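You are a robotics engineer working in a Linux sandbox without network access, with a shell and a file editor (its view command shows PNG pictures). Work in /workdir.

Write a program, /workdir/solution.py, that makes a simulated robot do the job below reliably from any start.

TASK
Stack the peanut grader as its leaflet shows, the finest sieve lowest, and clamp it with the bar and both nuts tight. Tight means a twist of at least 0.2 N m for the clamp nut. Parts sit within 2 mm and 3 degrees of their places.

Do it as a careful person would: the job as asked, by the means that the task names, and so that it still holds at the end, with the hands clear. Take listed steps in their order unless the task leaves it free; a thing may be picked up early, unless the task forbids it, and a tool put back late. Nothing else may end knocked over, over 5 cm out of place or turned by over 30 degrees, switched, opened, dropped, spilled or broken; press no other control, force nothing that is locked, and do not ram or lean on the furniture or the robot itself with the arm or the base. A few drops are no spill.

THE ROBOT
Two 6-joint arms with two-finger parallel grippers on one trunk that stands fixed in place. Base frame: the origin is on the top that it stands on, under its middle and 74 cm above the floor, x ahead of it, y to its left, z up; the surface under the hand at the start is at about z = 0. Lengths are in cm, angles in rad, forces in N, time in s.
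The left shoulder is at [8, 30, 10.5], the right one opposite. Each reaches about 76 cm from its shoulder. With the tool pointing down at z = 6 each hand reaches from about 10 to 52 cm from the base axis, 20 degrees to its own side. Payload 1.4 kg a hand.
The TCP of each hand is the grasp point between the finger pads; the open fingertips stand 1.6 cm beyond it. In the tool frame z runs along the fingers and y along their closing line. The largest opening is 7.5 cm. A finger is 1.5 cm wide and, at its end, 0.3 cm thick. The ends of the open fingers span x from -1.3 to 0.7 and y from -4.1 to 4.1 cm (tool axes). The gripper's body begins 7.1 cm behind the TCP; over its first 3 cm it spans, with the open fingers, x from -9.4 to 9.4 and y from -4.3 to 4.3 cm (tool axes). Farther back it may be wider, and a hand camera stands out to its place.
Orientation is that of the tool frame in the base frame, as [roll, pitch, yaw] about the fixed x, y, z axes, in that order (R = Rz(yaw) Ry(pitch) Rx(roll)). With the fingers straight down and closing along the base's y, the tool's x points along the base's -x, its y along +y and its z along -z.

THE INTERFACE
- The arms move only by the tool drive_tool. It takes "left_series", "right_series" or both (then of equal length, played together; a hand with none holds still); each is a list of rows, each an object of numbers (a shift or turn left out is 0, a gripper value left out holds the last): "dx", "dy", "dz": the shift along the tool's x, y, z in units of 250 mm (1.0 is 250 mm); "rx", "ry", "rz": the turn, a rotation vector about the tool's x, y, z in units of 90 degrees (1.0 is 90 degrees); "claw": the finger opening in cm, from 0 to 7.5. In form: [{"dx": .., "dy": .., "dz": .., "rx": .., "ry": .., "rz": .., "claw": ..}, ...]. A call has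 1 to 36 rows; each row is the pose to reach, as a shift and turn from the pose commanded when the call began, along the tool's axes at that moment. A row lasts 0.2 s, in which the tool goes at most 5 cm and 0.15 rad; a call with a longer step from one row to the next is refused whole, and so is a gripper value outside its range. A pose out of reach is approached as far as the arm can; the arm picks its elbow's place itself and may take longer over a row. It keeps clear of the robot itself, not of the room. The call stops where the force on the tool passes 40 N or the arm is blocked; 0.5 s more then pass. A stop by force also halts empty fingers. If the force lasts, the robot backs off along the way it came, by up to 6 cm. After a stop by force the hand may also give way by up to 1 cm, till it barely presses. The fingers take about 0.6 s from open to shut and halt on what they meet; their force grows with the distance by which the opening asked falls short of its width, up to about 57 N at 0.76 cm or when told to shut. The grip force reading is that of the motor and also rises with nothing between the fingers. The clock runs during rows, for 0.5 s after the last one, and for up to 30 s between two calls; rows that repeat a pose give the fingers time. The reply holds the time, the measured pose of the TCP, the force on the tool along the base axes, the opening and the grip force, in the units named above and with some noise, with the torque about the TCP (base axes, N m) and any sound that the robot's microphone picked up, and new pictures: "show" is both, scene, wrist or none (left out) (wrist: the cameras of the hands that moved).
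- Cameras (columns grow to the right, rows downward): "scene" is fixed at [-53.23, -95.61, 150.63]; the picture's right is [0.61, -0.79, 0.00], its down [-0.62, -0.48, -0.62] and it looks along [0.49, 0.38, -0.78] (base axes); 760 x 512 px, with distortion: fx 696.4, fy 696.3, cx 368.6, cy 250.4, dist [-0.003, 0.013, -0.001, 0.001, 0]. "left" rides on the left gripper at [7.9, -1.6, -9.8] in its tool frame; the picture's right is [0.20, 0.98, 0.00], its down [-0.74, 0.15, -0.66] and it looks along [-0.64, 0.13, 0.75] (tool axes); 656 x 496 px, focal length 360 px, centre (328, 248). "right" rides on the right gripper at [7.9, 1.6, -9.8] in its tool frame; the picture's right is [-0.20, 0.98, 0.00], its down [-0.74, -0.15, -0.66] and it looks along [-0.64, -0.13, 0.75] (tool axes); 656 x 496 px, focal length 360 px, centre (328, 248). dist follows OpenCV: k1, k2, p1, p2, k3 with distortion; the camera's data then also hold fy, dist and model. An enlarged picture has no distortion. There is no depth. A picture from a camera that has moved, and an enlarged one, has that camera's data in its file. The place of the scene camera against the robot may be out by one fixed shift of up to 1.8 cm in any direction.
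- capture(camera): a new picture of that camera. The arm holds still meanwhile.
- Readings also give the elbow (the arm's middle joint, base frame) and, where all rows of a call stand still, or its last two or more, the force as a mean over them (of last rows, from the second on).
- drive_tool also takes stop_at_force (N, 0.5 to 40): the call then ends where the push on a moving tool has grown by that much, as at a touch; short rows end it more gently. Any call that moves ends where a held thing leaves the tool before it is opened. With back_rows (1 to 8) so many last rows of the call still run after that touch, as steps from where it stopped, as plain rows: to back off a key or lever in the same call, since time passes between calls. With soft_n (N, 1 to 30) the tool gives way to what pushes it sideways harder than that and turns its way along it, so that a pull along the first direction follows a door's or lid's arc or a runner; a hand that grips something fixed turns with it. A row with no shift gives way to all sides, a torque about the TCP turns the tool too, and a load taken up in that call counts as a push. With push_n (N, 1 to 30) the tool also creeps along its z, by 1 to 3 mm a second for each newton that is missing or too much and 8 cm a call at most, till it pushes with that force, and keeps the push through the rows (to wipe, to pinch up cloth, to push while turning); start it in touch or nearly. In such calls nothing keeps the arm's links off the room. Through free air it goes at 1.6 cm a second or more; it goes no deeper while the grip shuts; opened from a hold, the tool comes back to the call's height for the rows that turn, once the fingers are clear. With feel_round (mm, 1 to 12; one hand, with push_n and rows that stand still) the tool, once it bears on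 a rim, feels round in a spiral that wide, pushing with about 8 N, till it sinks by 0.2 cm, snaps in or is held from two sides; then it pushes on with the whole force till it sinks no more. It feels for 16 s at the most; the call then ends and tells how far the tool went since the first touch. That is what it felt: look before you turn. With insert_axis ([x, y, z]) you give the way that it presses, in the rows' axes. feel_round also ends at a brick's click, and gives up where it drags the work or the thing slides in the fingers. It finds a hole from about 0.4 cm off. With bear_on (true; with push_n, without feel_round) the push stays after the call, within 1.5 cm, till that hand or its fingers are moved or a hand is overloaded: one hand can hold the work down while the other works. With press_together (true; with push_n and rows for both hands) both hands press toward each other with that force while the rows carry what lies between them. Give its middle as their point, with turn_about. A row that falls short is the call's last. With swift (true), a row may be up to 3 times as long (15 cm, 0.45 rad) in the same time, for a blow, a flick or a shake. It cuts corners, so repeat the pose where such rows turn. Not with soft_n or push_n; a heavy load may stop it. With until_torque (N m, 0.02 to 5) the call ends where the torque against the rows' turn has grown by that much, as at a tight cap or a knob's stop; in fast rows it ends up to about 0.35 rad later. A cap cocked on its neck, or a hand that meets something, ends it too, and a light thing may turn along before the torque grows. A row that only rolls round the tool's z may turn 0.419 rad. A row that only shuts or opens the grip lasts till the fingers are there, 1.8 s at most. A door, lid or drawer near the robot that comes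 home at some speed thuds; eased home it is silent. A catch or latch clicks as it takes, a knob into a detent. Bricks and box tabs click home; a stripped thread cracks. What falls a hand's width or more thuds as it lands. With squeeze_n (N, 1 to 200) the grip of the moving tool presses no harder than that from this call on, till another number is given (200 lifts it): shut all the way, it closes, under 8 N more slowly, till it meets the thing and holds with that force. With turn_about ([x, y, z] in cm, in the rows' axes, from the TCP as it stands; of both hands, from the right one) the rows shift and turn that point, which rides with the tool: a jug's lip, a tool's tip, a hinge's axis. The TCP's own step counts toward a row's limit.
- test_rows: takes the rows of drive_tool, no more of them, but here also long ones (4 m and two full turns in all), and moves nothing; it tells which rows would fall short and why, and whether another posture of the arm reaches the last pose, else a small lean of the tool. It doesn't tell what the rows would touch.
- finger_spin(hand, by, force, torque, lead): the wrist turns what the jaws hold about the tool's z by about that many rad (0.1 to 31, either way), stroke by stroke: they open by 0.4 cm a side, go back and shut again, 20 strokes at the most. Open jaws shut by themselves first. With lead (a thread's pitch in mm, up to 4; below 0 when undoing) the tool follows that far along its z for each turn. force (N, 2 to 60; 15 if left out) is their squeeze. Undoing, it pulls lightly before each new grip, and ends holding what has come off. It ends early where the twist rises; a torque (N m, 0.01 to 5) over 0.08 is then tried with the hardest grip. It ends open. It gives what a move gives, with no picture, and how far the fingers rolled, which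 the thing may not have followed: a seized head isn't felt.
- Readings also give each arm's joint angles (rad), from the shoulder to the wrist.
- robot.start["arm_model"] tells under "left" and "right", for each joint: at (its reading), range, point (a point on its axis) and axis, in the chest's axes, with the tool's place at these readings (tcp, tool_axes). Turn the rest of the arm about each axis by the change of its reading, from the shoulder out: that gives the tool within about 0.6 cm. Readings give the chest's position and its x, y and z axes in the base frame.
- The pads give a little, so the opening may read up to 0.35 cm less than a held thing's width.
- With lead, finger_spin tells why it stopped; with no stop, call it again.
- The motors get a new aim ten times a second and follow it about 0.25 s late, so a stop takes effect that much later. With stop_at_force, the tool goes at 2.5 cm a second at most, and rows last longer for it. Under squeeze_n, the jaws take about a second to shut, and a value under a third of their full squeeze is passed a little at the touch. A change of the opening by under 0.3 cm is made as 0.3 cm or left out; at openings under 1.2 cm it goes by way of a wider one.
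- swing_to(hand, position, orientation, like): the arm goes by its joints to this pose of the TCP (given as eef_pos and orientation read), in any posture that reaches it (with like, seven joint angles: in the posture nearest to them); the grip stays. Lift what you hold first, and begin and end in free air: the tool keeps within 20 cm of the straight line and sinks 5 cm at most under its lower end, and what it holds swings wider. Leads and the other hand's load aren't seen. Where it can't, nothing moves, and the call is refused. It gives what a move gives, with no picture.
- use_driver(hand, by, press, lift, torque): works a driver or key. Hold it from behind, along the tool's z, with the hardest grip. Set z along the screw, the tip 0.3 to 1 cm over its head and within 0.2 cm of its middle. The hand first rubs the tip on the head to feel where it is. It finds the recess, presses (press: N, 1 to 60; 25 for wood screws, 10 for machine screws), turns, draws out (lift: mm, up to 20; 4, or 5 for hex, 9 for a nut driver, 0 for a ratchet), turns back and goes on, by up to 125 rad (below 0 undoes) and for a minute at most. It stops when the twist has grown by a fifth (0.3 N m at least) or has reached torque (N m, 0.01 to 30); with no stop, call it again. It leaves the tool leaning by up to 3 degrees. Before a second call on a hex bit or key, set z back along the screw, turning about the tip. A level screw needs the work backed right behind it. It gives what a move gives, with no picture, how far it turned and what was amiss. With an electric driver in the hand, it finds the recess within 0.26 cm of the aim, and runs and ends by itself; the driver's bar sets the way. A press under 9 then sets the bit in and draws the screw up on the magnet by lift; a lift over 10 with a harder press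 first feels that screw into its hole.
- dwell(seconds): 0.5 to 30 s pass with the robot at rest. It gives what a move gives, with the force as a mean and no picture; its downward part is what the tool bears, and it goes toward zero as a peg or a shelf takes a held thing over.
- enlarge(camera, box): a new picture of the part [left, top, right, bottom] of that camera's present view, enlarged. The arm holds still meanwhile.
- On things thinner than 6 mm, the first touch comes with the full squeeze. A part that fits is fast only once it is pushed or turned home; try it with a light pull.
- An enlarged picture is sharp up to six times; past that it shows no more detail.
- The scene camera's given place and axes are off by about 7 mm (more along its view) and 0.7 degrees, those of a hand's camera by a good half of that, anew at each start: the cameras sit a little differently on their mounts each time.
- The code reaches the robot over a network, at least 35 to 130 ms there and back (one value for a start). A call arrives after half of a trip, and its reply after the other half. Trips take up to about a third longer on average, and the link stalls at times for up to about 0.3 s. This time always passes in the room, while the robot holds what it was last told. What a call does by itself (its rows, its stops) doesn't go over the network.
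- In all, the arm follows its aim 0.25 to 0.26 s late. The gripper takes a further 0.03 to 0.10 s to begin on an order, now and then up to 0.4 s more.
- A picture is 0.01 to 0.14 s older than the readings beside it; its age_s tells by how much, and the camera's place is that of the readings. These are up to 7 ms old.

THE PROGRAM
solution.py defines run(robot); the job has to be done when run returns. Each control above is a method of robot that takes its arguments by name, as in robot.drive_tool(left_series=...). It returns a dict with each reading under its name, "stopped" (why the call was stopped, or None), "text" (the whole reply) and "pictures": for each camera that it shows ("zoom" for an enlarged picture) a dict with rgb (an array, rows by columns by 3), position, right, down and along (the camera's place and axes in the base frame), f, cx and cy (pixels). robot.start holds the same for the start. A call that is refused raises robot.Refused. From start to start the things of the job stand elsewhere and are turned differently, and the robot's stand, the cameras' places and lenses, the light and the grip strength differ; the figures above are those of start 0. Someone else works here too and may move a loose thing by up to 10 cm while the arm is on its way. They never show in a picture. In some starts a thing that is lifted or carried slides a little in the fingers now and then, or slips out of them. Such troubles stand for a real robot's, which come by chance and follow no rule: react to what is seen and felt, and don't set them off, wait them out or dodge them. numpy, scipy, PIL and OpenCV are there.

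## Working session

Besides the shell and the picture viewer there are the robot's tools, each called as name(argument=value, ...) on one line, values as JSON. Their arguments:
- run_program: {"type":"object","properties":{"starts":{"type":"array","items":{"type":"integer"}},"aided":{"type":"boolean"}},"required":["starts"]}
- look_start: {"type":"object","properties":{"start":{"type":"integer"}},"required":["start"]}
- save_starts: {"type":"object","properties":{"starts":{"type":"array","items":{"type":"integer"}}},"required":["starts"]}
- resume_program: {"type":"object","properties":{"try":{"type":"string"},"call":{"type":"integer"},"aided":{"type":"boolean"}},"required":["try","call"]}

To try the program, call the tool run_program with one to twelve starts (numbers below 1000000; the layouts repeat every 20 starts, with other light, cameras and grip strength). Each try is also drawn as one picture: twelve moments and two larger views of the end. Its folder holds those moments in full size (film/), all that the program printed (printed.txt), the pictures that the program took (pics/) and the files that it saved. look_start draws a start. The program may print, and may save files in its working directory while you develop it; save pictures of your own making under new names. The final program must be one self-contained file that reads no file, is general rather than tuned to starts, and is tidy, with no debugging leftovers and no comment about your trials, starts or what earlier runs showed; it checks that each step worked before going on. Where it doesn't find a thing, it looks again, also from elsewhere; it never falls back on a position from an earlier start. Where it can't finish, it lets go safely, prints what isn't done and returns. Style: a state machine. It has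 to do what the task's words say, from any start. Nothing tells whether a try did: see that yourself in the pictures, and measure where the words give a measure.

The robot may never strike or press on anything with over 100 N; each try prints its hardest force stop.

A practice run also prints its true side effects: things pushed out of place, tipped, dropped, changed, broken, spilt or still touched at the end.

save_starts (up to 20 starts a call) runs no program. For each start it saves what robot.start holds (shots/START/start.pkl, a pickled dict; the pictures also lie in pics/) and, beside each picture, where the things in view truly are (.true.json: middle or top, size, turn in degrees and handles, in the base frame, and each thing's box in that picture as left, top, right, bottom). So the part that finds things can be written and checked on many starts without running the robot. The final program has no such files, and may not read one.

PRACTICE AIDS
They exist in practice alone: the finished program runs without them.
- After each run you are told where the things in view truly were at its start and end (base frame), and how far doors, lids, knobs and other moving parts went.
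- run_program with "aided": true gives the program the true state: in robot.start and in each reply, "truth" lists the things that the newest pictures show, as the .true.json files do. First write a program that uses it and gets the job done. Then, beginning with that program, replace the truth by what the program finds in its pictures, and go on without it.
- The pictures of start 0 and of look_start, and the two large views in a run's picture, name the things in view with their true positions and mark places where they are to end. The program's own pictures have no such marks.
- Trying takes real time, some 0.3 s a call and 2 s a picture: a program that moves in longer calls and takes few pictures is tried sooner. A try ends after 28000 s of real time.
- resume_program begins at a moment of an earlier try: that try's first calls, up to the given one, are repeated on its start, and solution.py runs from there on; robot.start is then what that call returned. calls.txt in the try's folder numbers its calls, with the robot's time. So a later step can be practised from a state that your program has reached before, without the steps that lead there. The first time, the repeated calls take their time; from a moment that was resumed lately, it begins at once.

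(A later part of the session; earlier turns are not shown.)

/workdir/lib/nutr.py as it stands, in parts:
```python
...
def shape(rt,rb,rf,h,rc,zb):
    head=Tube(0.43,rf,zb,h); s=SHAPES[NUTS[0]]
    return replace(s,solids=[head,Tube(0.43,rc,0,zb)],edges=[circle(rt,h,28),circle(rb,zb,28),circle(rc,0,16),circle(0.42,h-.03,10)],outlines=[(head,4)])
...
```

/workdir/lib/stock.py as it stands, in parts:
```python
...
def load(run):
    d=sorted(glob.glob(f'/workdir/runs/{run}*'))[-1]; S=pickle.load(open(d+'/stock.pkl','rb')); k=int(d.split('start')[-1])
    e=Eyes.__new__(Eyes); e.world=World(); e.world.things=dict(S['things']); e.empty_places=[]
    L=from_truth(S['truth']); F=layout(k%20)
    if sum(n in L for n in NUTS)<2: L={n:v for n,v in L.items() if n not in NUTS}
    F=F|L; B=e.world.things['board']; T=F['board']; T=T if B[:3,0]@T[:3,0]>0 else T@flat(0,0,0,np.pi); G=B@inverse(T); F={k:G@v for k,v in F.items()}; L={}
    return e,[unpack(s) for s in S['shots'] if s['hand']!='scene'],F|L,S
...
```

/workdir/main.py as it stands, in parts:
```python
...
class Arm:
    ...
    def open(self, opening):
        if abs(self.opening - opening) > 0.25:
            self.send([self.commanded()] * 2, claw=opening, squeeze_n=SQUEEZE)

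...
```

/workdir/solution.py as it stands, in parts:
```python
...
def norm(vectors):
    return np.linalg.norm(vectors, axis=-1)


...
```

View /workdir/runs/051_start227/film.png

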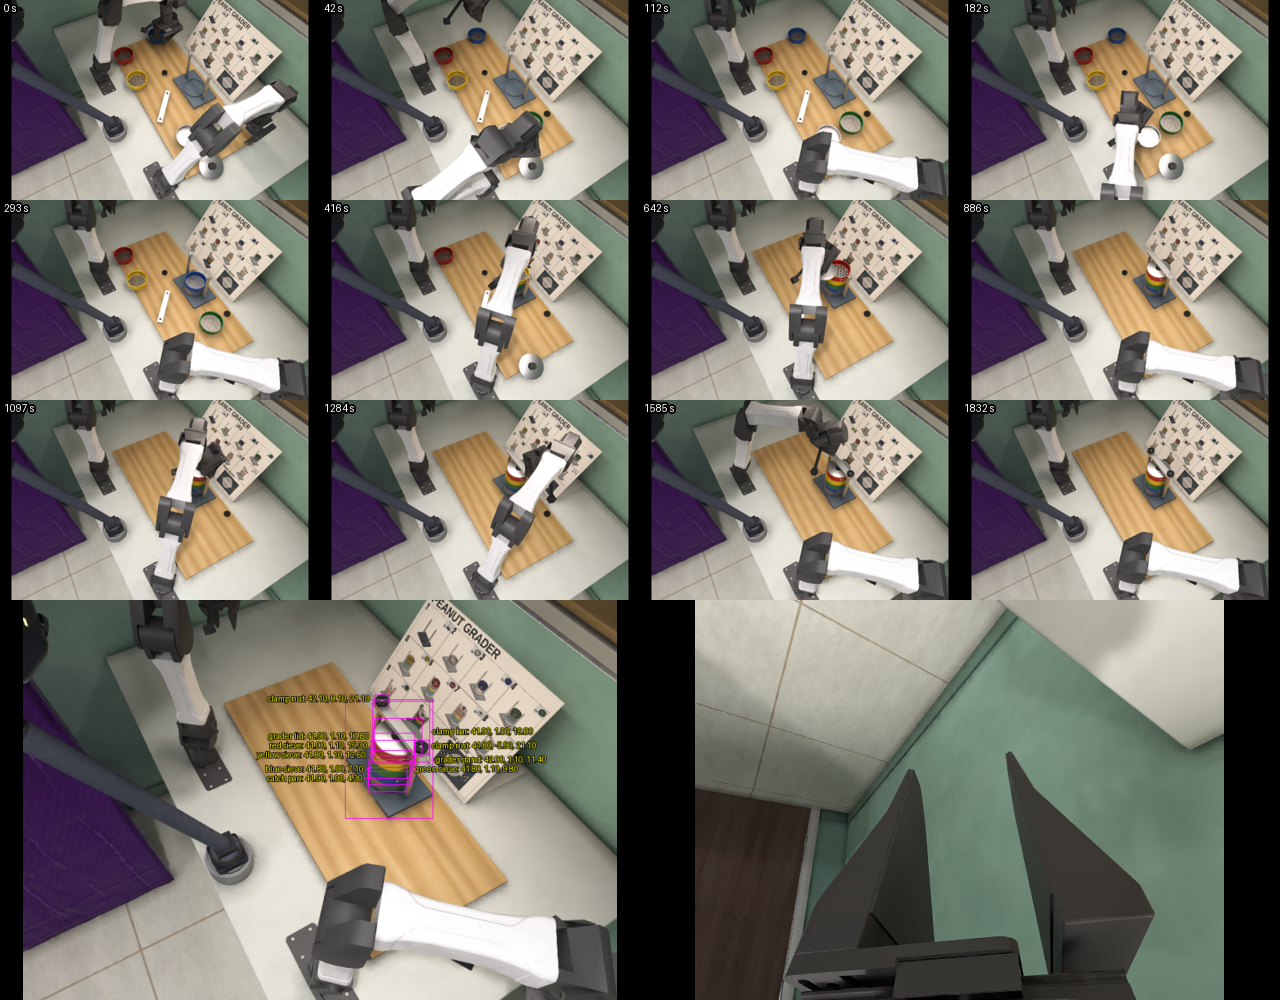

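run_program(starts=[228,231,234,235,236,238,239])

```text
start 228: the program ran to its end; ended at 1568 s after 804 calls; force stops 0; side effects: none; picture: runs/052_start228/film.png
truly, at the start (base frame, cm): grader stand middle [43.8, 5.6, 11.4], turned -91.0 degrees; catch pan middle [16.2, -5.9, 2.5], turned -12.0 degrees; blue sieve middle [39.9, 42.4, 2.9], turned 15.0 degrees; green sieve middle [46.5, -24.9, 2.9], turned -172.0 degrees; yellow sieve middle [28.5, 26.3, 2.9], turned 151.0 degrees; red sieve middle [20.1, 41.5, 2.9], turned -153.0 degrees; grader lid middle [20.4, -21.4, 2.6], turned 175.0 degrees; clamp bar middle [20.1, 5.7, 1.8], turned 164.0 degrees; clamp nut middle [49.0, 23.9, 1.9], turned -13.0 degrees; clamp nut middle [37.7, -10.3, 1.9], turned 117.0 degrees; peanut grader board middle [35.5, 7.8, 0.6], turned -89.0 degrees; peanut grader leaflet middle [64.2, 10.0, 13.3], turned -90.0 degrees
truly, at the end (base frame, cm): grader stand middle [43.8, 5.6, 11.4], turned -91.0 degrees; catch pan middle [43.8, 5.6, 4.3], turned -94.0 degrees; blue sieve middle [43.8, 5.5, 7.1], turned -107.0 degrees; green sieve middle [43.8, 5.5, 9.8], turned -113.0 degrees; yellow sieve middle [43.8, 5.5, 12.6], turned 90.0 degrees; red sieve middle [43.7, 5.6, 15.3], turned 107.0 degrees; grader lid middle [43.8, 5.6, 17.8], turned -124.0 degrees; clamp bar middle [43.9, 5.6, 19.8], turned -91.0 degrees; clamp nut middle [43.6, -1.4, 21.1], turned -67.0 degrees; clamp nut middle [44.0, 12.6, 21.1], turned 168.0 degrees
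The grader is stacked and clamped.

start 231: the program ran to its end; ended at 1643 s after 813 calls; force stops 0; side effects: none; picture: runs/052_start231/film.png
truly, at the start (base frame, cm): grader stand middle [35.1, -0.6, 11.4], turned -88.0 degrees; catch pan middle [21.7, -9.4, 2.9], turned 173.0 degrees; blue sieve middle [47.9, 31.5, 2.9], turned -8.0 degrees; green sieve middle [47.0, -34.6, 2.9], turned 87.0 degrees; yellow sieve middle [26.1, 16.2, 2.9], turned -88.0 degrees; red sieve middle [19.9, 33.5, 2.9], turned -17.0 degrees; grader lid middle [29.5, -28.0, 2.6], turned 85.0 degrees; clamp bar middle [15.5, 8.2, 1.4], turned -109.0 degrees; clamp nut middle [49.2, 13.7, 1.9], turned 159.0 degrees; clamp nut middle [37.4, -13.5, 1.9], turned 8.0 degrees; peanut grader board middle [35.1, -0.6, 0.6], turned -88.0 degrees; peanut grader leaflet middle [64.2, 0.0, 13.3], turned -90.0 degrees
truly, at the end (base frame, cm): grader stand middle [35.2, -0.6, 11.4], turned -88.0 degrees; catch pan middle [35.2, -0.5, 4.3], turned -172.0 degrees; blue sieve middle [35.2, -0.6, 7.1], turned -75.0 degrees; green sieve middle [35.2, -0.6, 9.8], turned 172.0 degrees; yellow sieve middle [35.2, -0.6, 12.6], turned -166.0 degrees; red sieve middle [35.2, -0.7, 15.3], turned -128.0 degrees; grader lid middle [35.3, -0.6, 17.8], turned 165.0 degrees; clamp bar middle [35.1, -0.5, 19.8], turned -88.0 degrees; clamp nut middle [34.9, 6.4, 21.1], turned 151.0 degrees; clamp nut middle [35.4, -7.6, 21.1], turned -89.0 degrees
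The grader is stacked and clamped.

start 234: the program ran to its end; ended at 1589 s after 787 calls; force stops 0; side effects: none; picture: runs/052_start234/film.png
truly, at the start (base frame, cm): grader stand middle [38.2, -1.5, 11.4], turned 88.0 degrees; catch pan middle [24.7, -19.9, 2.9], turned -123.0 degrees; blue sieve middle [51.0, 37.9, 2.6], turned 90.0 degrees; green sieve middle [50.3, -29.2, 2.9], turned 119.0 degrees; yellow sieve middle [24.3, 20.5, 2.9], turned 173.0 degrees; red sieve middle [32.7, 39.0, 2.7], turned 172.0 degrees; grader lid middle [31.2, -35.9, 2.6], turned 73.0 degrees; clamp bar middle [11.8, -0.4, 0.6], turned -62.0 degrees; clamp nut middle [49.9, 15.5, 1.9], turned 153.0 degrees; clamp nut middle [49.1, -5.7, 1.9], turned 93.0 degrees; peanut grader board middle [37.0, 0.0, 0.6], turned -90.0 degrees; peanut grader leaflet middle [64.2, 0.0, 13.3], turned -90.0 degrees
truly, at the end (base frame, cm): grader stand middle [38.2, -1.5, 11.4], turned 88.0 degrees; catch pan middle [38.2, -1.4, 4.3], turned -122.0 degrees; blue sieve middle [38.2, -1.5, 7.1], turned 14.0 degrees; green sieve middle [38.2, -1.5, 9.8], turned -179.0 degrees; yellow sieve middle [38.2, -1.5, 12.6], turned 151.0 degrees; red sieve middle [38.1, -1.5, 15.3], turned 111.0 degrees; grader lid middle [38.1, -1.4, 17.8], turned 163.0 degrees; clamp bar middle [38.2, -1.4, 19.8], turned -91.0 degrees; clamp nut middle [38.4, 5.5, 21.1], turned 142.0 degrees; clamp nut middle [38.0, -8.5, 21.1], turned 79.0 degrees
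The grader is stacked and clamped.

start 235: the program ran to its end; ended at 1685 s after 859 calls; force stops 0; side effects: none; picture: runs/052_start235/film.png
truly, at the start (base frame, cm): grader stand middle [39.6, -11.8, 11.4], turned -51.0 degrees; catch pan middle [20.8, -18.5, 2.9], turned 179.0 degrees; blue sieve middle [44.3, 35.7, 2.9], turned 150.0 degrees; green sieve middle [50.1, -33.9, 2.9], turned -3.0 degrees; yellow sieve middle [23.8, 15.7, 2.9], turned -180.0 degrees; red sieve middle [38.2, 12.5, 2.9], turned 174.0 degrees; grader lid middle [24.0, -31.2, 2.6], turned -163.0 degrees; clamp bar middle [23.2, -0.9, 1.8], turned -90.0 degrees; clamp nut middle [48.0, 13.5, 1.9], turned -39.0 degrees; clamp nut middle [41.0, -29.4, 1.9], turned 105.0 degrees; peanut grader board middle [35.7, -0.8, 0.6], turned -90.0 degrees; peanut grader leaflet middle [64.5, 2.0, 13.3], turned -90.0 degrees
truly, at the end (base frame, cm): grader stand middle [39.6, -11.8, 11.4], turned -51.0 degrees; catch pan middle [39.6, -11.8, 4.3], turned -129.0 degrees; blue sieve middle [39.6, -11.8, 7.1], turned 164.0 degrees; green sieve middle [39.5, -11.8, 9.8], turned -25.0 degrees; yellow sieve middle [39.5, -11.8, 12.6], turned 104.0 degrees; red sieve middle [39.5, -11.9, 15.3], turned 127.0 degrees; grader lid middle [39.5, -11.8, 17.8], turned -83.0 degrees; clamp bar middle [39.5, -11.9, 19.8], turned -51.0 degrees; clamp nut middle [44.0, -17.2, 21.1], turned -85.0 degrees; clamp nut middle [35.1, -6.4, 21.1], turned 170.0 degrees
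The grader is stacked and clamped.

start 236: the program ran to its end; ended at 1560 s after 792 calls; force stops 0; side effects: none; picture: runs/052_start236/film.png
truly, at the start (base frame, cm): grader stand middle [36.4, -1.3, 11.4], turned -89.0 degrees; catch pan middle [21.5, -19.0, 2.9], turned -176.0 degrees; blue sieve middle [51.4, 33.5, 2.8], turned 65.0 degrees; green sieve middle [39.5, -24.1, 2.9], turned 137.0 degrees; yellow sieve middle [20.0, 15.7, 2.9], turned 97.0 degrees; red sieve middle [25.5, 28.5, 2.9], turned 94.0 degrees; grader lid middle [23.6, -32.2, 2.6], turned -110.0 degrees; clamp bar middle [20.0, -1.1, 1.8], turned 141.0 degrees; clamp nut middle [38.6, 12.1, 1.9], turned -67.0 degrees; clamp nut middle [47.4, -11.0, 1.9], turned 92.0 degrees; peanut grader board middle [36.4, -1.3, 0.6], turned -89.0 degrees; peanut grader leaflet middle [64.8, -2.2, 13.3], turned -91.0 degrees
truly, at the end (base frame, cm): grader stand middle [36.4, -1.3, 11.4], turned -89.0 degrees; catch pan middle [36.4, -1.4, 4.3], turned -144.0 degrees; blue sieve middle [36.4, -1.4, 7.1], turned -7.0 degrees; green sieve middle [36.3, -1.4, 9.8], turned -170.0 degrees; yellow sieve middle [36.3, -1.4, 12.6], turned 96.0 degrees; red sieve middle [36.4, -1.3, 15.3], turned 13.0 degrees; grader lid middle [36.3, -1.3, 17.8], turned -9.0 degrees; clamp bar middle [36.3, -1.4, 19.8], turned 91.0 degrees; clamp nut middle [36.2, 5.7, 21.1], turned 28.0 degrees; clamp nut middle [36.5, -8.3, 21.1], turned 111.0 degrees
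The grader is stacked and clamped.

start 238: the program ran to its end; ended at 1777 s after 941 calls; force stops 0; side effects: none; picture: runs/052_start238/film.png
truly, at the start (base frame, cm): grader stand middle [36.0, -20.3, 11.4], turned -90.0 degrees; catch pan middle [20.5, -39.0, 2.9], turned -95.0 degrees; blue sieve middle [50.2, 18.3, 2.5], turned -137.0 degrees; green sieve middle [41.5, -46.9, 2.9], turned -179.0 degrees; yellow sieve middle [27.5, -3.2, 2.9], turned -90.0 degrees; red sieve middle [29.8, 12.1, 2.9], turned -60.0 degrees; grader lid middle [23.9, -54.1, 2.6], turned 171.0 degrees; clamp bar middle [19.6, -16.3, 1.8], turned 146.0 degrees; clamp nut middle [19.5, 8.9, 1.9], turned -16.0 degrees; clamp nut middle [36.5, -33.5, 1.9], turned -50.0 degrees; peanut grader board middle [36.0, -20.3, 0.6], turned -90.0 degrees; peanut grader leaflet middle [65.0, -19.1, 13.3], turned -90.0 degrees
truly, at the end (base frame, cm): grader stand middle [36.0, -20.3, 11.4], turned -90.0 degrees; catch pan middle [36.0, -20.3, 4.3], turned 64.0 degrees; blue sieve middle [36.0, -20.2, 7.1], turned -176.0 degrees; green sieve middle [36.1, -20.3, 9.8], turned -80.0 degrees; yellow sieve middle [36.1, -20.3, 12.6], turned -74.0 degrees; red sieve middle [36.0, -20.3, 15.3], turned -63.0 degrees; grader lid middle [36.0, -20.3, 17.8], turned -129.0 degrees; clamp bar middle [36.0, -20.2, 19.8], turned 89.0 degrees; clamp nut middle [35.9, -27.3, 21.1], turned -110.0 degrees; clamp nut middle [36.0, -13.3, 21.1], turned -73.0 degrees; peanut grader board middle [36.0, -20.3, 0.6], turned -90.0 degrees
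The grader is stacked and clamped.

start 239: the program ran to its end; ended at 1605 s after 825 calls; force stops 0; side effects: none; picture: runs/052_start239/film.png
truly, at the start (base frame, cm): grader stand middle [36.8, -0.4, 11.4], turned -90.0 degrees; catch pan middle [21.8, -20.7, 2.9], turned -26.0 degrees; blue sieve middle [45.3, 33.6, 2.9], turned 139.0 degrees; green sieve middle [49.8, -31.0, 2.9], turned 33.0 degrees; yellow sieve middle [28.3, 16.6, 2.9], turned -90.0 degrees; red sieve middle [24.0, 31.9, 2.9], turned 12.0 degrees; grader lid middle [26.6, -36.5, 2.6], turned -77.0 degrees; clamp bar middle [21.1, 1.0, 1.8], turned 115.0 degrees; clamp nut middle [42.3, 20.0, 1.9], turned 81.0 degrees; clamp nut middle [50.2, -2.9, 1.9], turned 101.0 degrees; peanut grader board middle [36.8, -0.4, 0.6], turned -90.0 degrees; peanut grader leaflet middle [64.4, 0.1, 13.3], turned -90.0 degrees
truly, at the end (base frame, cm): grader stand middle [36.8, -0.4, 11.4], turned -90.0 degrees; catch pan middle [36.7, -0.5, 4.3], turned 30.0 degrees; blue sieve middle [36.7, -0.5, 7.1], turned 69.0 degrees; green sieve middle [36.7, -0.4, 9.8], turned 88.0 degrees; yellow sieve middle [36.6, -0.4, 12.6], turned -168.0 degrees; red sieve middle [36.6, -0.4, 15.3], turned -84.0 degrees; grader lid middle [36.7, -0.4, 17.8], turned 28.0 degrees; clamp bar middle [36.8, -0.5, 19.8], turned 90.0 degrees; clamp nut middle [36.8, 6.6, 21.1], turned 96.0 degrees; clamp nut middle [36.7, -7.4, 21.1], turned 104.0 degrees
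The grader is stacked and clamped.
```

```bash
cd /workdir && md5sum solution.py final_051.py && cat > ends052.txt <<'EOF'
228 grader stand middle [43.8, 5.6 catch pan middle [43.8, 5.6 blue sieve middle [43.8, 5.5 green sieve middle [43.8, 5.5 yellow sieve middle [43.8, 5.5 red sieve middle [43.7, 5.6 grader lid middle [43.8, 5.6 clamp nut middle [43.6, -1.4 clamp nut middle [44.0, 12.6
231 grader stand middle [35.2, -0.6 catch pan middle [35.2, -0.5 blue sieve middle [35.2, -0.6 green sieve middle [35.2, -0.6 yellow sieve middle [35.2, -0.6 red sieve middle [35.2, -0.7 grader lid middle [35.3, -0.6 clamp nut middle [34.9, 6.4 clamp nut middle [35.4, -7.6
234 grader stand middle [38.2, -1.5 catch pan middle [38.2, -1.4 blue sieve middle [38.2, -1.5 green sieve middle [38.2, -1.5 yellow sieve middle [38.2, -1.5 red sieve middle [38.1, -1.5 grader lid middle [38.1, -1.4 clamp nut middle [38.4, 5.5 clamp nut middle [38.0, -8.5
235 grader stand middle [39.6, -11.8 catch pan middle [39.6, -11.8 blue sieve middle [39.6, -11.8 green sieve middle [39.5, -11.8 yellow sieve middle [39.5, -11.8 red sieve middle [39.5, -11.9 grader lid middle [39.5, -11.8 clamp nut middle [44.0, -17.2 clamp nut middle [35.1, -6.4
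236 grader stand middle [36.4, -1.3 catch pan middle [36.4, -1.4 blue sieve middle [36.4, -1.4 green sieve middle [36.3, -1.4 yellow sieve middle [36.3, -1.4 red sieve middle [36.4, -1.3 grader lid middle [36.3, -1.3 clamp nut middle [36.2, 5.7 clamp nut middle [36.5, -8.3
238 grader stand middle [36.0, -20.3 catch pan middle [36.0, -20.3 blue sieve middle [36.0, -20.2 green sieve middle [36.1, -20.3 yellow sieve middle [36.1, -20.3 red sieve middle [36.0, -20.3 grader lid middle [36.0, -20.3 clamp nut middle [35.9, -27.3 clamp nut middle [36.0, -13.3
239 grader stand middle [36.8, -0.4 catch pan middle [36.7, -0.5 blue sieve middle [36.7, -0.5 green sieve middle [36.7, -0.4 yellow sieve middle [36.6, -0.4 red sieve middle [36.6, -0.4 grader lid middle [36.7, -0.4 clamp nut middle [36.8, 6.6 clamp nut middle [36.7, -7.4
EOF
python lib/bayes.py ends052.txt | head -7; cat runs/051_start22{7,9}/printed.txt; ls runs/052_start238/pics | head -4; ls runs/052_start238/pics | wc -l; awk '{print $4}' runs/052_start238/calls.txt | sort | uniq -c; for d in runs/05[12]*; do echo $d $(awk 'NF>4' $d/calls.txt | wc -l); done
```

```text
68e565cd00a969606d13b7265a89bc01  solution.py
68e565cd00a969606d13b7265a89bc01  final_051.py
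228 127 mean offsets [0.04 0.09 0.1  0.09 0.08 0.04] max 0.12 P(>0.2) 0.00
231 56 mean offsets [0.1  0.04 0.05 0.05 0.09 0.11] max 0.13 P(>0.2) 0.00
234 158 mean offsets [0.09 0.04 0.05 0.04 0.09 0.12] max 0.13 P(>0.2) 0.01
235 132 mean offsets [0.05 0.04 0.07 0.08 0.12 0.07] max 0.12 P(>0.2) 0.00
236 57 mean offsets [0.1  0.11 0.11 0.1  0.05 0.06] max 0.13 P(>0.2) 0.00
238 68 mean offsets [0.05 0.09 0.11 0.13 0.06 0.05] max 0.14 P(>0.2) 0.00
239 29 mean offsets [0.12 0.1  0.08 0.15 0.15 0.07] max 0.17 P(>0.2) 0.10
The grader is stacked and clamped.
The grader is stacked and clamped.
000_left.json
000_left.png
000_right.json
000_right.png
442
    894 drive_tool
     43 enlarge
      4 swing_to
runs/051_start220 0
runs/051_start222 0
runs/051_start224 0
runs/051_start225 0
runs/051_start226 0
runs/051_start227 0
runs/051_start229 0
runs/052_start228 0
runs/052_start231 0
runs/052_start234 0
runs/052_start235 0
runs/052_start236 0
runs/052_start238 0
runs/052_start239 0
```

View /workdir/runs/052_start239/film.png

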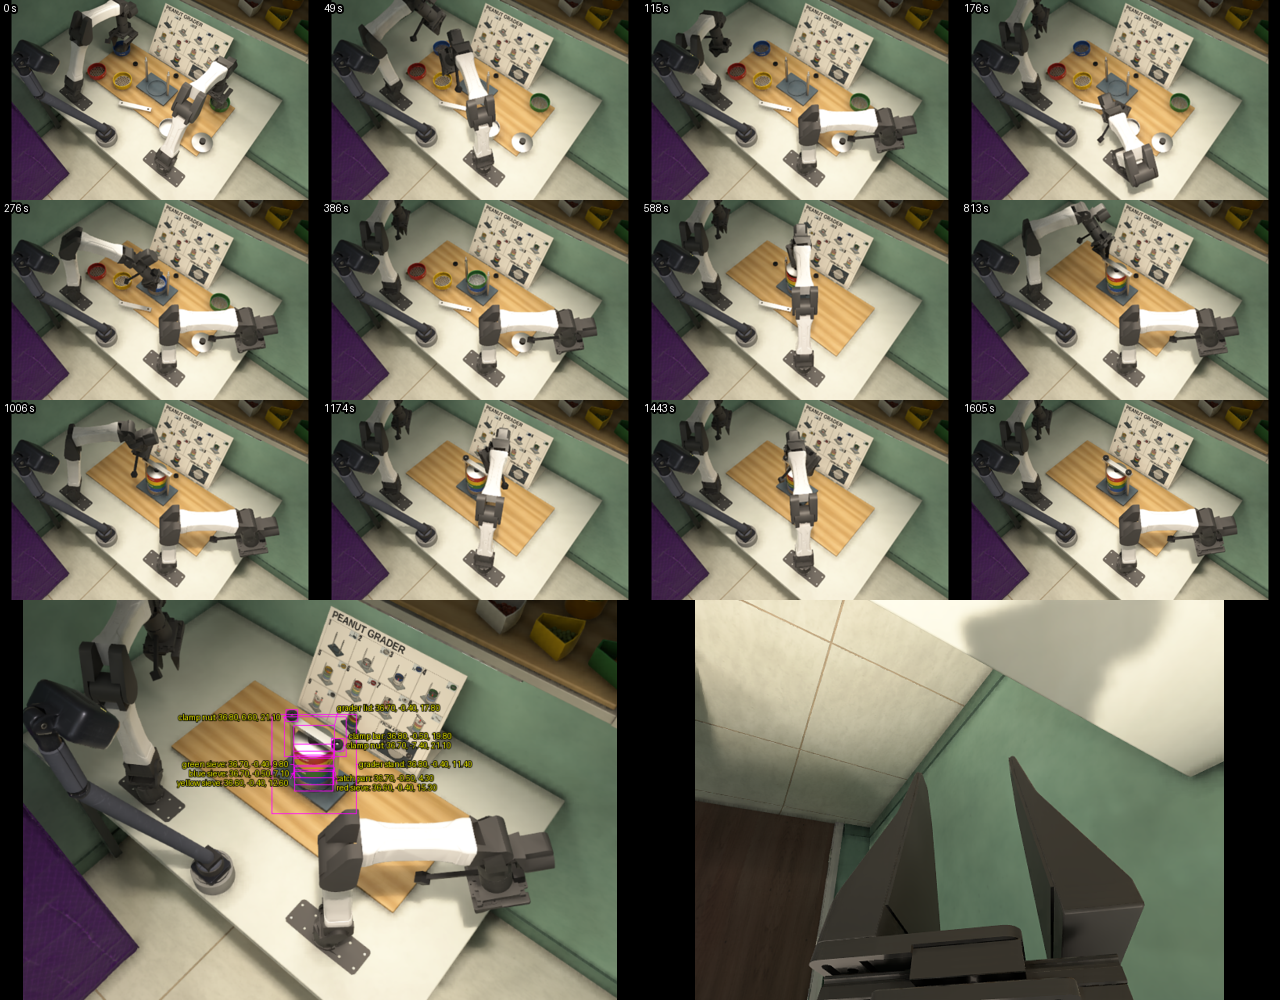

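```bash
cd /workdir && cat > lib/zooms.py <<'EOF'
"""scene enlargements per unaided run: 4 for the stock, 1 per part; more means a part was lost and sought again"""
import sys,glob,json
for d in sorted(sum((glob.glob(f'/workdir/runs/{r}*') for r in sys.argv[1:]),[])):
    ids=[]
    for f in sorted(glob.glob(d+'/pics/*zoom*.json')):
        j=json.load(open(f)); p=j.get('position')
        if p and p[2]>100: ids.append(f.split('/')[-1].split('_')[0])
    print(d[-12:],len(ids),' '.join(ids))
EOF
ls runs/052_start238/pics | sed 's/^[0-9]*_//' | sort | uniq -c; python lib/zooms.py 051 052
```

```text
     37 left.json
     37 left.png
    140 right.json
    140 right.png
      1 scene.json
      1 scene.png
     43 zoom.json
     43 zoom.png
051_start220 13 075 076 077 078 079 115 156 188 223 256 289 384 638
051_start222 0 
051_start224 0 
051_start225 13 074 075 076 077 078 117 158 191 234 267 300 377 590
051_start226 0 
051_start227 0 
051_start229 13 073 074 075 076 077 113 152 188 223 281 324 388 612
052_start228 13 073 075 076 077 078 115 153 190 231 278 310 398 630
052_start231 0 
052_start234 0 
052_start235 14 072 073 074 075 076 095 149 190 224 267 298 331 393 628
052_start236 14 074 076 077 078 079 097 145 186 222 256 294 331 384 636
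052_start238 14 071 073 074 075 076 121 157 188 223 258 294 386 404 705
052_start239 13 073 074 075 076 077 119 160 210 247 314 348 406 645
```

run_program(starts=[221,223,230,232,233,237,247])

```text
start 221: the program ran to its end; ended at 1713 s after 928 calls; force stops 0; side effects: none; picture: runs/053_start221/film.png
truly, at the start (base frame, cm): grader stand middle [35.4, -6.5, 11.4], turned 179.0 degrees; catch pan middle [23.5, -22.0, 2.9], turned -90.0 degrees; blue sieve middle [39.3, 22.7, 2.9], turned 20.0 degrees; green sieve middle [44.6, -38.3, 2.9], turned -175.0 degrees; yellow sieve middle [19.4, 12.9, 2.9], turned -96.0 degrees; red sieve middle [20.4, 26.8, 2.9], turned 58.0 degrees; grader lid middle [22.3, -37.4, 2.6], turned -174.0 degrees; clamp bar middle [11.4, -4.2, 0.6], turned -93.0 degrees; clamp nut middle [29.5, 16.0, 1.9], turned 23.0 degrees; clamp nut middle [42.6, -17.7, 1.9], turned 136.0 degrees; peanut grader board middle [32.0, -5.0, 0.6], turned -90.0 degrees; peanut grader leaflet middle [59.2, -5.0, 13.3], turned -90.0 degrees
truly, at the end (base frame, cm): grader stand middle [35.4, -6.5, 11.4], turned 179.0 degrees; catch pan middle [35.4, -6.5, 4.3], turned -158.0 degrees; blue sieve middle [35.4, -6.5, 7.1], turned 19.0 degrees; green sieve middle [35.3, -6.5, 9.8], turned -137.0 degrees; yellow sieve middle [35.3, -6.5, 12.6], turned -137.0 degrees; red sieve middle [35.4, -6.5, 15.3], turned 76.0 degrees; grader lid middle [35.4, -6.5, 17.8], turned -63.0 degrees; clamp bar middle [35.4, -6.5, 19.8], turned 179.0 degrees; clamp nut middle [28.4, -6.4, 21.1], turned 29.0 degrees; clamp nut middle [42.4, -6.7, 21.1], turned 81.0 degrees
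The grader is stacked and clamped.

start 223: the program ran to its end; ended at 1601 s after 815 calls; force stops 0; side effects: none; picture: runs/053_start223/film.png
truly, at the start (base frame, cm): grader stand middle [40.1, -14.3, 11.4], turned -48.0 degrees; catch pan middle [20.4, -15.1, 2.9], turned -30.0 degrees; blue sieve middle [48.6, 15.0, 2.9], turned -99.0 degrees; green sieve middle [46.6, -49.0, 2.9], turned -52.0 degrees; yellow sieve middle [19.1, 1.1, 2.9], turned 163.0 degrees; red sieve middle [25.5, 16.5, 2.9], turned -166.0 degrees; grader lid middle [27.5, -38.9, 2.6], turned 94.0 degrees; clamp bar middle [15.6, -38.7, 0.6], turned -101.0 degrees; clamp nut middle [37.7, 15.6, 1.9], turned -121.0 degrees; clamp nut middle [38.0, -33.7, 1.9], turned 49.0 degrees; peanut grader board middle [35.1, -18.0, 0.6], turned -88.0 degrees; peanut grader leaflet middle [64.2, -20.0, 13.3], turned -90.0 degrees
truly, at the end (base frame, cm): grader stand middle [40.1, -14.3, 11.4], turned -48.0 degrees; catch pan middle [40.1, -14.2, 4.3], turned -24.0 degrees; blue sieve middle [40.1, -14.2, 7.1], turned -114.0 degrees; green sieve middle [40.1, -14.2, 9.8], turned -46.0 degrees; yellow sieve middle [40.2, -14.2, 12.6], turned 81.0 degrees; red sieve middle [40.1, -14.3, 15.3], turned 100.0 degrees; grader lid middle [40.1, -14.3, 17.8], turned 179.0 degrees; clamp bar middle [40.1, -14.2, 19.8], turned -48.0 degrees; clamp nut middle [44.8, -19.5, 21.1], turned -138.0 degrees; clamp nut middle [35.5, -9.0, 21.1], turned 121.0 degrees; peanut grader board middle [35.1, -18.0, 0.6], turned -88.0 degrees
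The grader is stacked and clamped.

start 230: the program ran to its end; ended at 1592 s after 787 calls; force stops 0; side effects: none; picture: runs/053_start230/film.png
truly, at the start (base frame, cm): grader stand middle [43.9, 0.8, 11.4], turned -84.0 degrees; catch pan middle [24.1, -17.2, 2.9], turned 56.0 degrees; blue sieve middle [50.0, 29.8, 2.9], turned 145.0 degrees; green sieve middle [48.7, -34.6, 2.9], turned -105.0 degrees; yellow sieve middle [19.9, 16.8, 2.9], turned -63.0 degrees; red sieve middle [30.9, 39.1, 2.7], turned -109.0 degrees; grader lid middle [26.0, -37.4, 2.6], turned -13.0 degrees; clamp bar middle [26.2, 0.8, 1.8], turned -36.0 degrees; clamp nut middle [35.6, 16.3, 1.9], turned -125.0 degrees; clamp nut middle [47.6, -13.1, 1.9], turned 146.0 degrees; peanut grader board middle [35.0, 0.0, 0.6], turned -91.0 degrees; peanut grader leaflet middle [64.2, 0.0, 13.3], turned -90.0 degrees
truly, at the end (base frame, cm): grader stand middle [43.9, 0.8, 11.4], turned -84.0 degrees; catch pan middle [43.9, 0.8, 4.3], turned 60.0 degrees; blue sieve middle [43.9, 0.8, 7.1], turned 83.0 degrees; green sieve middle [43.9, 0.8, 9.8], turned -32.0 degrees; yellow sieve middle [44.0, 0.8, 12.6], turned -104.0 degrees; red sieve middle [44.0, 0.8, 15.3], turned 174.0 degrees; grader lid middle [43.9, 0.8, 17.8], turned 61.0 degrees; clamp bar middle [43.9, 0.8, 19.8], turned -85.0 degrees; clamp nut middle [43.2, 7.7, 21.1], turned -107.0 degrees; clamp nut middle [44.6, -6.2, 21.1], turned 99.0 degrees
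The grader is stacked and clamped.

start 232: the program ran to its end; ended at 2047 s after 1142 calls; force stops 0; side effects: none; picture: runs/053_start232/film.png
truly, at the start (base frame, cm): grader stand middle [41.5, 6.8, 11.4], turned -177.0 degrees; catch pan middle [29.3, -19.5, 2.9], turned 16.0 degrees; blue sieve middle [47.6, 31.2, 2.9], turned 30.0 degrees; green sieve middle [46.9, -33.5, 2.9], turned -17.0 degrees; yellow sieve middle [23.0, 16.7, 2.9], turned -2.0 degrees; red sieve middle [25.2, 30.0, 2.9], turned -54.0 degrees; grader lid middle [28.8, -41.4, 2.2], turned 118.0 degrees; clamp bar middle [15.6, -0.4, 0.6], turned -99.0 degrees; clamp nut middle [34.3, 18.1, 1.9], turned -33.0 degrees; clamp nut middle [44.5, -23.0, 1.9], turned -146.0 degrees; peanut grader board middle [35.6, -0.8, 0.6], turned -90.0 degrees; peanut grader leaflet middle [64.4, -9.6, 13.3], turned -90.0 degrees
truly, at the end (base frame, cm): grader stand middle [41.5, 6.7, 11.4], turned -178.0 degrees; green sieve middle [41.6, 6.8, 9.8], turned 16.0 degrees; yellow sieve middle [41.5, 6.8, 12.6], turned -42.0 degrees; red sieve middle [41.5, 6.7, 15.3], turned -42.0 degrees; grader lid middle [41.5, 6.8, 17.8], turned -126.0 degrees; clamp bar middle [41.6, 6.7, 19.8], turned 2.0 degrees; clamp nut middle [48.5, 7.0, 21.1], turned 2.0 degrees; clamp nut middle [34.6, 6.4, 21.1], turned -59.0 degrees
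The grader is stacked and clamped.

start 233: the program ran to its end; ended at 2044 s after 1029 calls; force stops 0; side effects: none; picture: runs/053_start233/film.png
truly, at the start (base frame, cm): grader stand middle [37.7, 1.9, 11.4], turned -5.0 degrees; catch pan middle [20.3, -15.6, 2.9], turned 24.0 degrees; blue sieve middle [41.9, 16.8, 2.9], turned 163.0 degrees; green sieve middle [42.8, -33.4, 2.9], turned -4.0 degrees; yellow sieve middle [25.5, 18.4, 2.9], turned -176.0 degrees; red sieve middle [42.5, 35.6, 2.9], turned 75.0 degrees; grader lid middle [27.2, -38.0, 2.4], turned 115.0 degrees; clamp bar middle [24.0, 1.0, 1.8], turned -89.0 degrees; clamp nut middle [54.3, 31.1, 1.4], turned 79.0 degrees; peanut grader board middle [36.5, 1.2, 0.6], turned -89.0 degrees; peanut grader leaflet middle [64.7, 2.7, 13.3], turned -90.0 degrees
truly, at the end (base frame, cm): grader stand middle [37.7, 1.9, 11.4], turned -5.0 degrees; catch pan middle [37.6, 1.9, 4.3], turned -32.0 degrees; blue sieve middle [37.7, 2.0, 7.1], turned 161.0 degrees; green sieve middle [37.6, 2.0, 9.8], turned 36.0 degrees; yellow sieve middle [37.6, 1.9, 12.6], turned -154.0 degrees; red sieve middle [37.6, 1.9, 15.3], turned 69.0 degrees; grader lid middle [37.6, 1.9, 17.8], turned -115.0 degrees; clamp bar middle [37.7, 1.9, 19.8], turned -5.0 degrees; clamp nut middle [44.6, 1.3, 21.1], turned -169.0 degrees; clamp nut middle [30.7, 2.5, 21.1], turned 91.0 degrees
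The grader is stacked and clamped.

start 237: the program ran to its end; ended at 1731 s after 878 calls; force stops 0; side effects: none; picture: runs/053_start237/film.png
truly, at the start (base frame, cm): grader stand middle [37.7, 0.1, 11.4], turned -159.0 degrees; catch pan middle [26.9, -15.9, 2.9], turned -88.0 degrees; blue sieve middle [48.8, 35.4, 2.9], turned -74.0 degrees; green sieve middle [41.5, -31.1, 2.9], turned 1.0 degrees; yellow sieve middle [23.9, 22.7, 2.9], turned -35.0 degrees; red sieve middle [35.3, 38.0, 2.9], turned 84.0 degrees; grader lid middle [24.6, -34.6, 2.6], turned -177.0 degrees; clamp bar middle [15.7, -12.2, 0.6], turned 85.0 degrees; clamp nut middle [44.8, 13.1, 1.9], turned 158.0 degrees; clamp nut middle [46.8, -15.2, 1.9], turned -3.0 degrees; peanut grader board middle [34.7, 1.5, 0.6], turned -88.0 degrees; peanut grader leaflet middle [64.7, 0.3, 13.3], turned -89.0 degrees
truly, at the end (base frame, cm): grader stand middle [37.7, 0.1, 11.4], turned -159.0 degrees; catch pan middle [37.7, 0.1, 4.3], turned -88.0 degrees; blue sieve middle [37.7, 0.1, 7.1], turned -79.0 degrees; green sieve middle [37.7, 0.1, 9.8], turned 34.0 degrees; yellow sieve middle [37.7, 0.1, 12.6], turned -61.0 degrees; red sieve middle [37.7, 0.1, 15.3], turned 71.0 degrees; grader lid middle [37.7, 0.0, 17.8], turned -78.0 degrees; clamp bar middle [37.7, 0.1, 19.8], turned -159.0 degrees; clamp nut middle [31.2, -2.4, 21.1], turned -151.0 degrees; clamp nut middle [44.3, 2.5, 21.1], turned 80.0 degrees
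The grader is stacked and clamped.

start 247: the program ran to its end; ended at 1492 s after 724 calls; force stops 0; side effects: none; picture: runs/053_start247/film.png
truly, at the start (base frame, cm): grader stand middle [42.0, 1.1, 11.4], turned -91.0 degrees; catch pan middle [25.1, -18.6, 2.9], turned -180.0 degrees; blue sieve middle [43.7, 40.1, 2.9], turned -104.0 degrees; green sieve middle [37.4, -18.1, 2.9], turned -178.0 degrees; yellow sieve middle [20.0, 18.2, 2.9], turned 118.0 degrees; red sieve middle [21.3, 35.8, 2.9], turned -91.0 degrees; grader lid middle [26.7, -33.1, 2.5], turned -151.0 degrees; clamp bar middle [24.4, -0.3, 1.8], turned 46.0 degrees; clamp nut middle [34.6, 16.2, 1.9], turned 0.0 degrees; clamp nut middle [46.8, -17.8, 1.9], turned 178.0 degrees; peanut grader board middle [33.4, 5.3, 0.6], turned -92.0 degrees; peanut grader leaflet middle [63.9, 7.2, 13.3], turned -91.0 degrees
truly, at the end (base frame, cm): grader stand middle [41.9, 1.1, 11.4], turned -91.0 degrees; catch pan middle [41.9, 1.1, 4.3], turned -159.0 degrees; blue sieve middle [41.9, 1.0, 7.1], turned 174.0 degrees; green sieve middle [42.0, 1.1, 9.8], turned -138.0 degrees; yellow sieve middle [41.9, 1.1, 12.6], turned 90.0 degrees; red sieve middle [42.0, 1.1, 15.3], turned 169.0 degrees; grader lid middle [42.0, 1.1, 17.8], turned -89.0 degrees; clamp bar middle [41.9, 1.1, 19.8], turned 88.0 degrees; clamp nut middle [42.1, 8.1, 21.1], turned 28.0 degrees; clamp nut middle [41.8, -5.9, 21.1], turned -179.0 degrees
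The grader is stacked and clamped.
```

```bash
cd /workdir && md5sum solution.py final_051.py && cat > ends053.txt <<'EOF'
221 grader stand middle [35.4, -6.5 catch pan middle [35.4, -6.5 blue sieve middle [35.4, -6.5 green sieve middle [35.3, -6.5 yellow sieve middle [35.3, -6.5 red sieve middle [35.4, -6.5 grader lid middle [35.4, -6.5 clamp nut middle [28.4, -6.4 clamp nut middle [42.4, -6.7
223 grader stand middle [40.1, -14.3 catch pan middle [40.1, -14.2 blue sieve middle [40.1, -14.2 green sieve middle [40.1, -14.2 yellow sieve middle [40.2, -14.2 red sieve middle [40.1, -14.3 grader lid middle [40.1, -14.3 clamp nut middle [44.8, -19.5 clamp nut middle [35.5, -9.0
230 grader stand middle [43.9, 0.8 catch pan middle [43.9, 0.8 blue sieve middle [43.9, 0.8 green sieve middle [43.9, 0.8 yellow sieve middle [44.0, 0.8 red sieve middle [44.0, 0.8 grader lid middle [43.9, 0.8 clamp nut middle [43.2, 7.7 clamp nut middle [44.6, -6.2
233 grader stand middle [37.7, 1.9 catch pan middle [37.6, 1.9 blue sieve middle [37.7, 2.0 green sieve middle [37.6, 2.0 yellow sieve middle [37.6, 1.9 red sieve middle [37.6, 1.9 grader lid middle [37.6, 1.9 clamp nut middle [44.6, 1.3 clamp nut middle [30.7, 2.5
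237 grader stand middle [37.7, 0.1 catch pan middle [37.7, 0.1 blue sieve middle [37.7, 0.1 green sieve middle [37.7, 0.1 yellow sieve middle [37.7, 0.1 red sieve middle [37.7, 0.1 grader lid middle [37.7, 0.0 clamp nut middle [31.2, -2.4 clamp nut middle [44.3, 2.5
247 grader stand middle [41.9, 1.1 catch pan middle [41.9, 1.1 blue sieve middle [41.9, 1.0 green sieve middle [42.0, 1.1 yellow sieve middle [41.9, 1.1 red sieve middle [42.0, 1.1 grader lid middle [42.0, 1.1 clamp nut middle [42.1, 8.1 clamp nut middle [41.8, -5.9
EOF
python lib/bayes.py ends053.txt | head -6
cat > lib/zooms.py <<'EOF'
"""scene enlargements per unaided run: 4 for the stock, 1 per part; more means a part was lost and sought again"""
import sys,glob,json,numpy as np
for d in sorted(sum((glob.glob(f'/workdir/runs/{r}*') for r in sys.argv[1:]),[])):
    ids=[]; s=np.array(json.load(open(d+'/pics/000_scene.json'))['position'])
    for f in sorted(glob.glob(d+'/pics/*zoom*.json')):
        if np.linalg.norm(json.load(open(f))['position']-s)<3: ids.append(f.split('/')[-1].split('_')[0])
    print(d[-12:],len(ids),' '.join(ids[4:]))
EOF
python lib/zooms.py 051 052 053
```

```text
68e565cd00a969606d13b7265a89bc01  solution.py
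68e565cd00a969606d13b7265a89bc01  final_051.py
221 190 mean offsets [0.05 0.05 0.09 0.1  0.05 0.05] max 0.11 P(>0.2) 0.00
223 75 mean offsets [0.08 0.07 0.08 0.08 0.04 0.05] max 0.11 P(>0.2) 0.00
230 175 mean offsets [0.05 0.05 0.05 0.1  0.1  0.05] max 0.11 P(>0.2) 0.00
233 51 mean offsets [0.06 0.09 0.1  0.07 0.07 0.07] max 0.12 P(>0.2) 0.00
237 131 mean offsets [0.06 0.05 0.05 0.06 0.05 0.07] max 0.09 P(>0.2) 0.00
247 76 mean offsets [0.05 0.09 0.06 0.04 0.08 0.07] max 0.10 P(>0.2) 0.00
051_start220 13 079 115 156 188 223 256 289 384 638
051_start222 13 077 117 151 192 226 259 300 374 648
051_start224 14 079 095 140 177 213 252 284 323 385 616
051_start225 13 078 117 158 191 234 267 300 377 590
051_start226 13 079 117 163 201 238 283 322 399 618
051_start227 13 077 116 159 192 339 373 405 548 766
051_start229 13 077 113 152 188 223 281 324 388 612
052_start228 13 078 115 153 190 231 278 310 398 630
052_start231 13 079 117 156 220 253 283 318 365 605
052_start234 14 078 111 149 183 224 258 305 366 386 621
052_start235 14 076 095 149 190 224 267 298 331 393 628
052_start236 14 079 097 145 186 222 256 294 331 384 636
052_start238 14 076 121 157 188 223 258 294 386 404 705
052_start239 13 077 119 160 210 247 314 348 406 645
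053_start221 13 078 115 153 200 289 334 377 434 656
053_start223 13 079 114 159 196 231 266 299 409 627
053_start230 13 078 123 158 190 223 263 302 385 616
053_start232 13 078 114 155 200 236 264 309 354 602
053_start233 15 079 113 147 185 261 300 341 357 407 662 728
053_start237 13 080 116 151 184 231 260 292 366 595
053_start247 13 078 118 153 187 223 252 284 364 577
```

View /workdir/runs/053_start232/film.png

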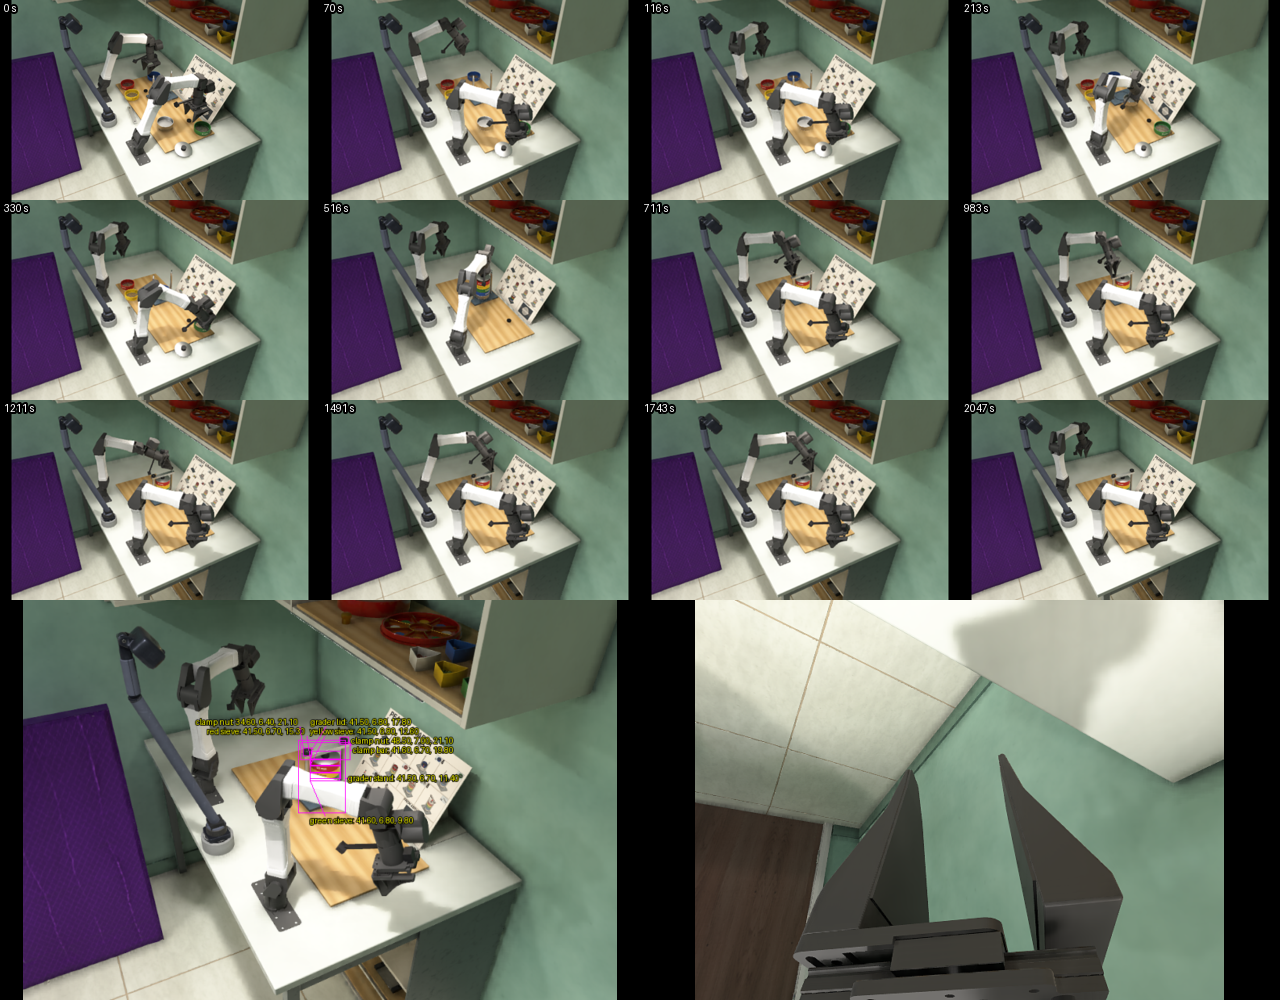

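```bash
cd /workdir && python - <<'EOF'
import glob,cv2,numpy as np
ev=[('051_start224',95),('052_start235',95),('052_start236',97),('052_start234',366),('052_start238',386),('053_start233',357),('053_start233',728)]
rows=[]
for r,n in ev:
    fs=sorted(f for f in glob.glob(f'runs/{r}/pics/*.png') if 'zoom' not in f and 'scene' not in f)
    num=lambda f:int(f.split('/')[-1].split('_')[0])
    pick=[f for f in fs if num(f)<n][-3:]+[f for f in fs if num(f)>n][:2]
    ims=[]
    for f in pick:
        im=cv2.resize(cv2.imread(f),(290,219)); cv2.putText(im,f'{r[-3:]} #{num(f)}'+(' after' if num(f)>n else ''),(4,16),0,0.5,(0,255,255),2); ims.append(im)
    rows.append(np.hstack(ims))
cv2.imwrite('view/extra_overviews.png',np.vstack(rows))
fs=sorted((f for f in glob.glob('runs/053_start232/pics/*.png') if 'zoom' not in f and 'scene' not in f),key=lambda f:int(f.split('/')[-1].split('_')[0]))
print(fs[-1]); a=cv2.imread(fs[-1]); b=cv2.imread(glob.glob('runs/053_start232/film/05_*')[0]); h,w=b.shape[:2]
b=cv2.resize(b[int(h*.25):int(h*.6),int(w*.42):int(w*.68)],(560,a.shape[0]),interpolation=cv2.INTER_CUBIC)
cv2.imwrite('view/end232.png',np.hstack([a,b]))
EOF
```

```text
runs/053_start232/pics/1204_left.png
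```

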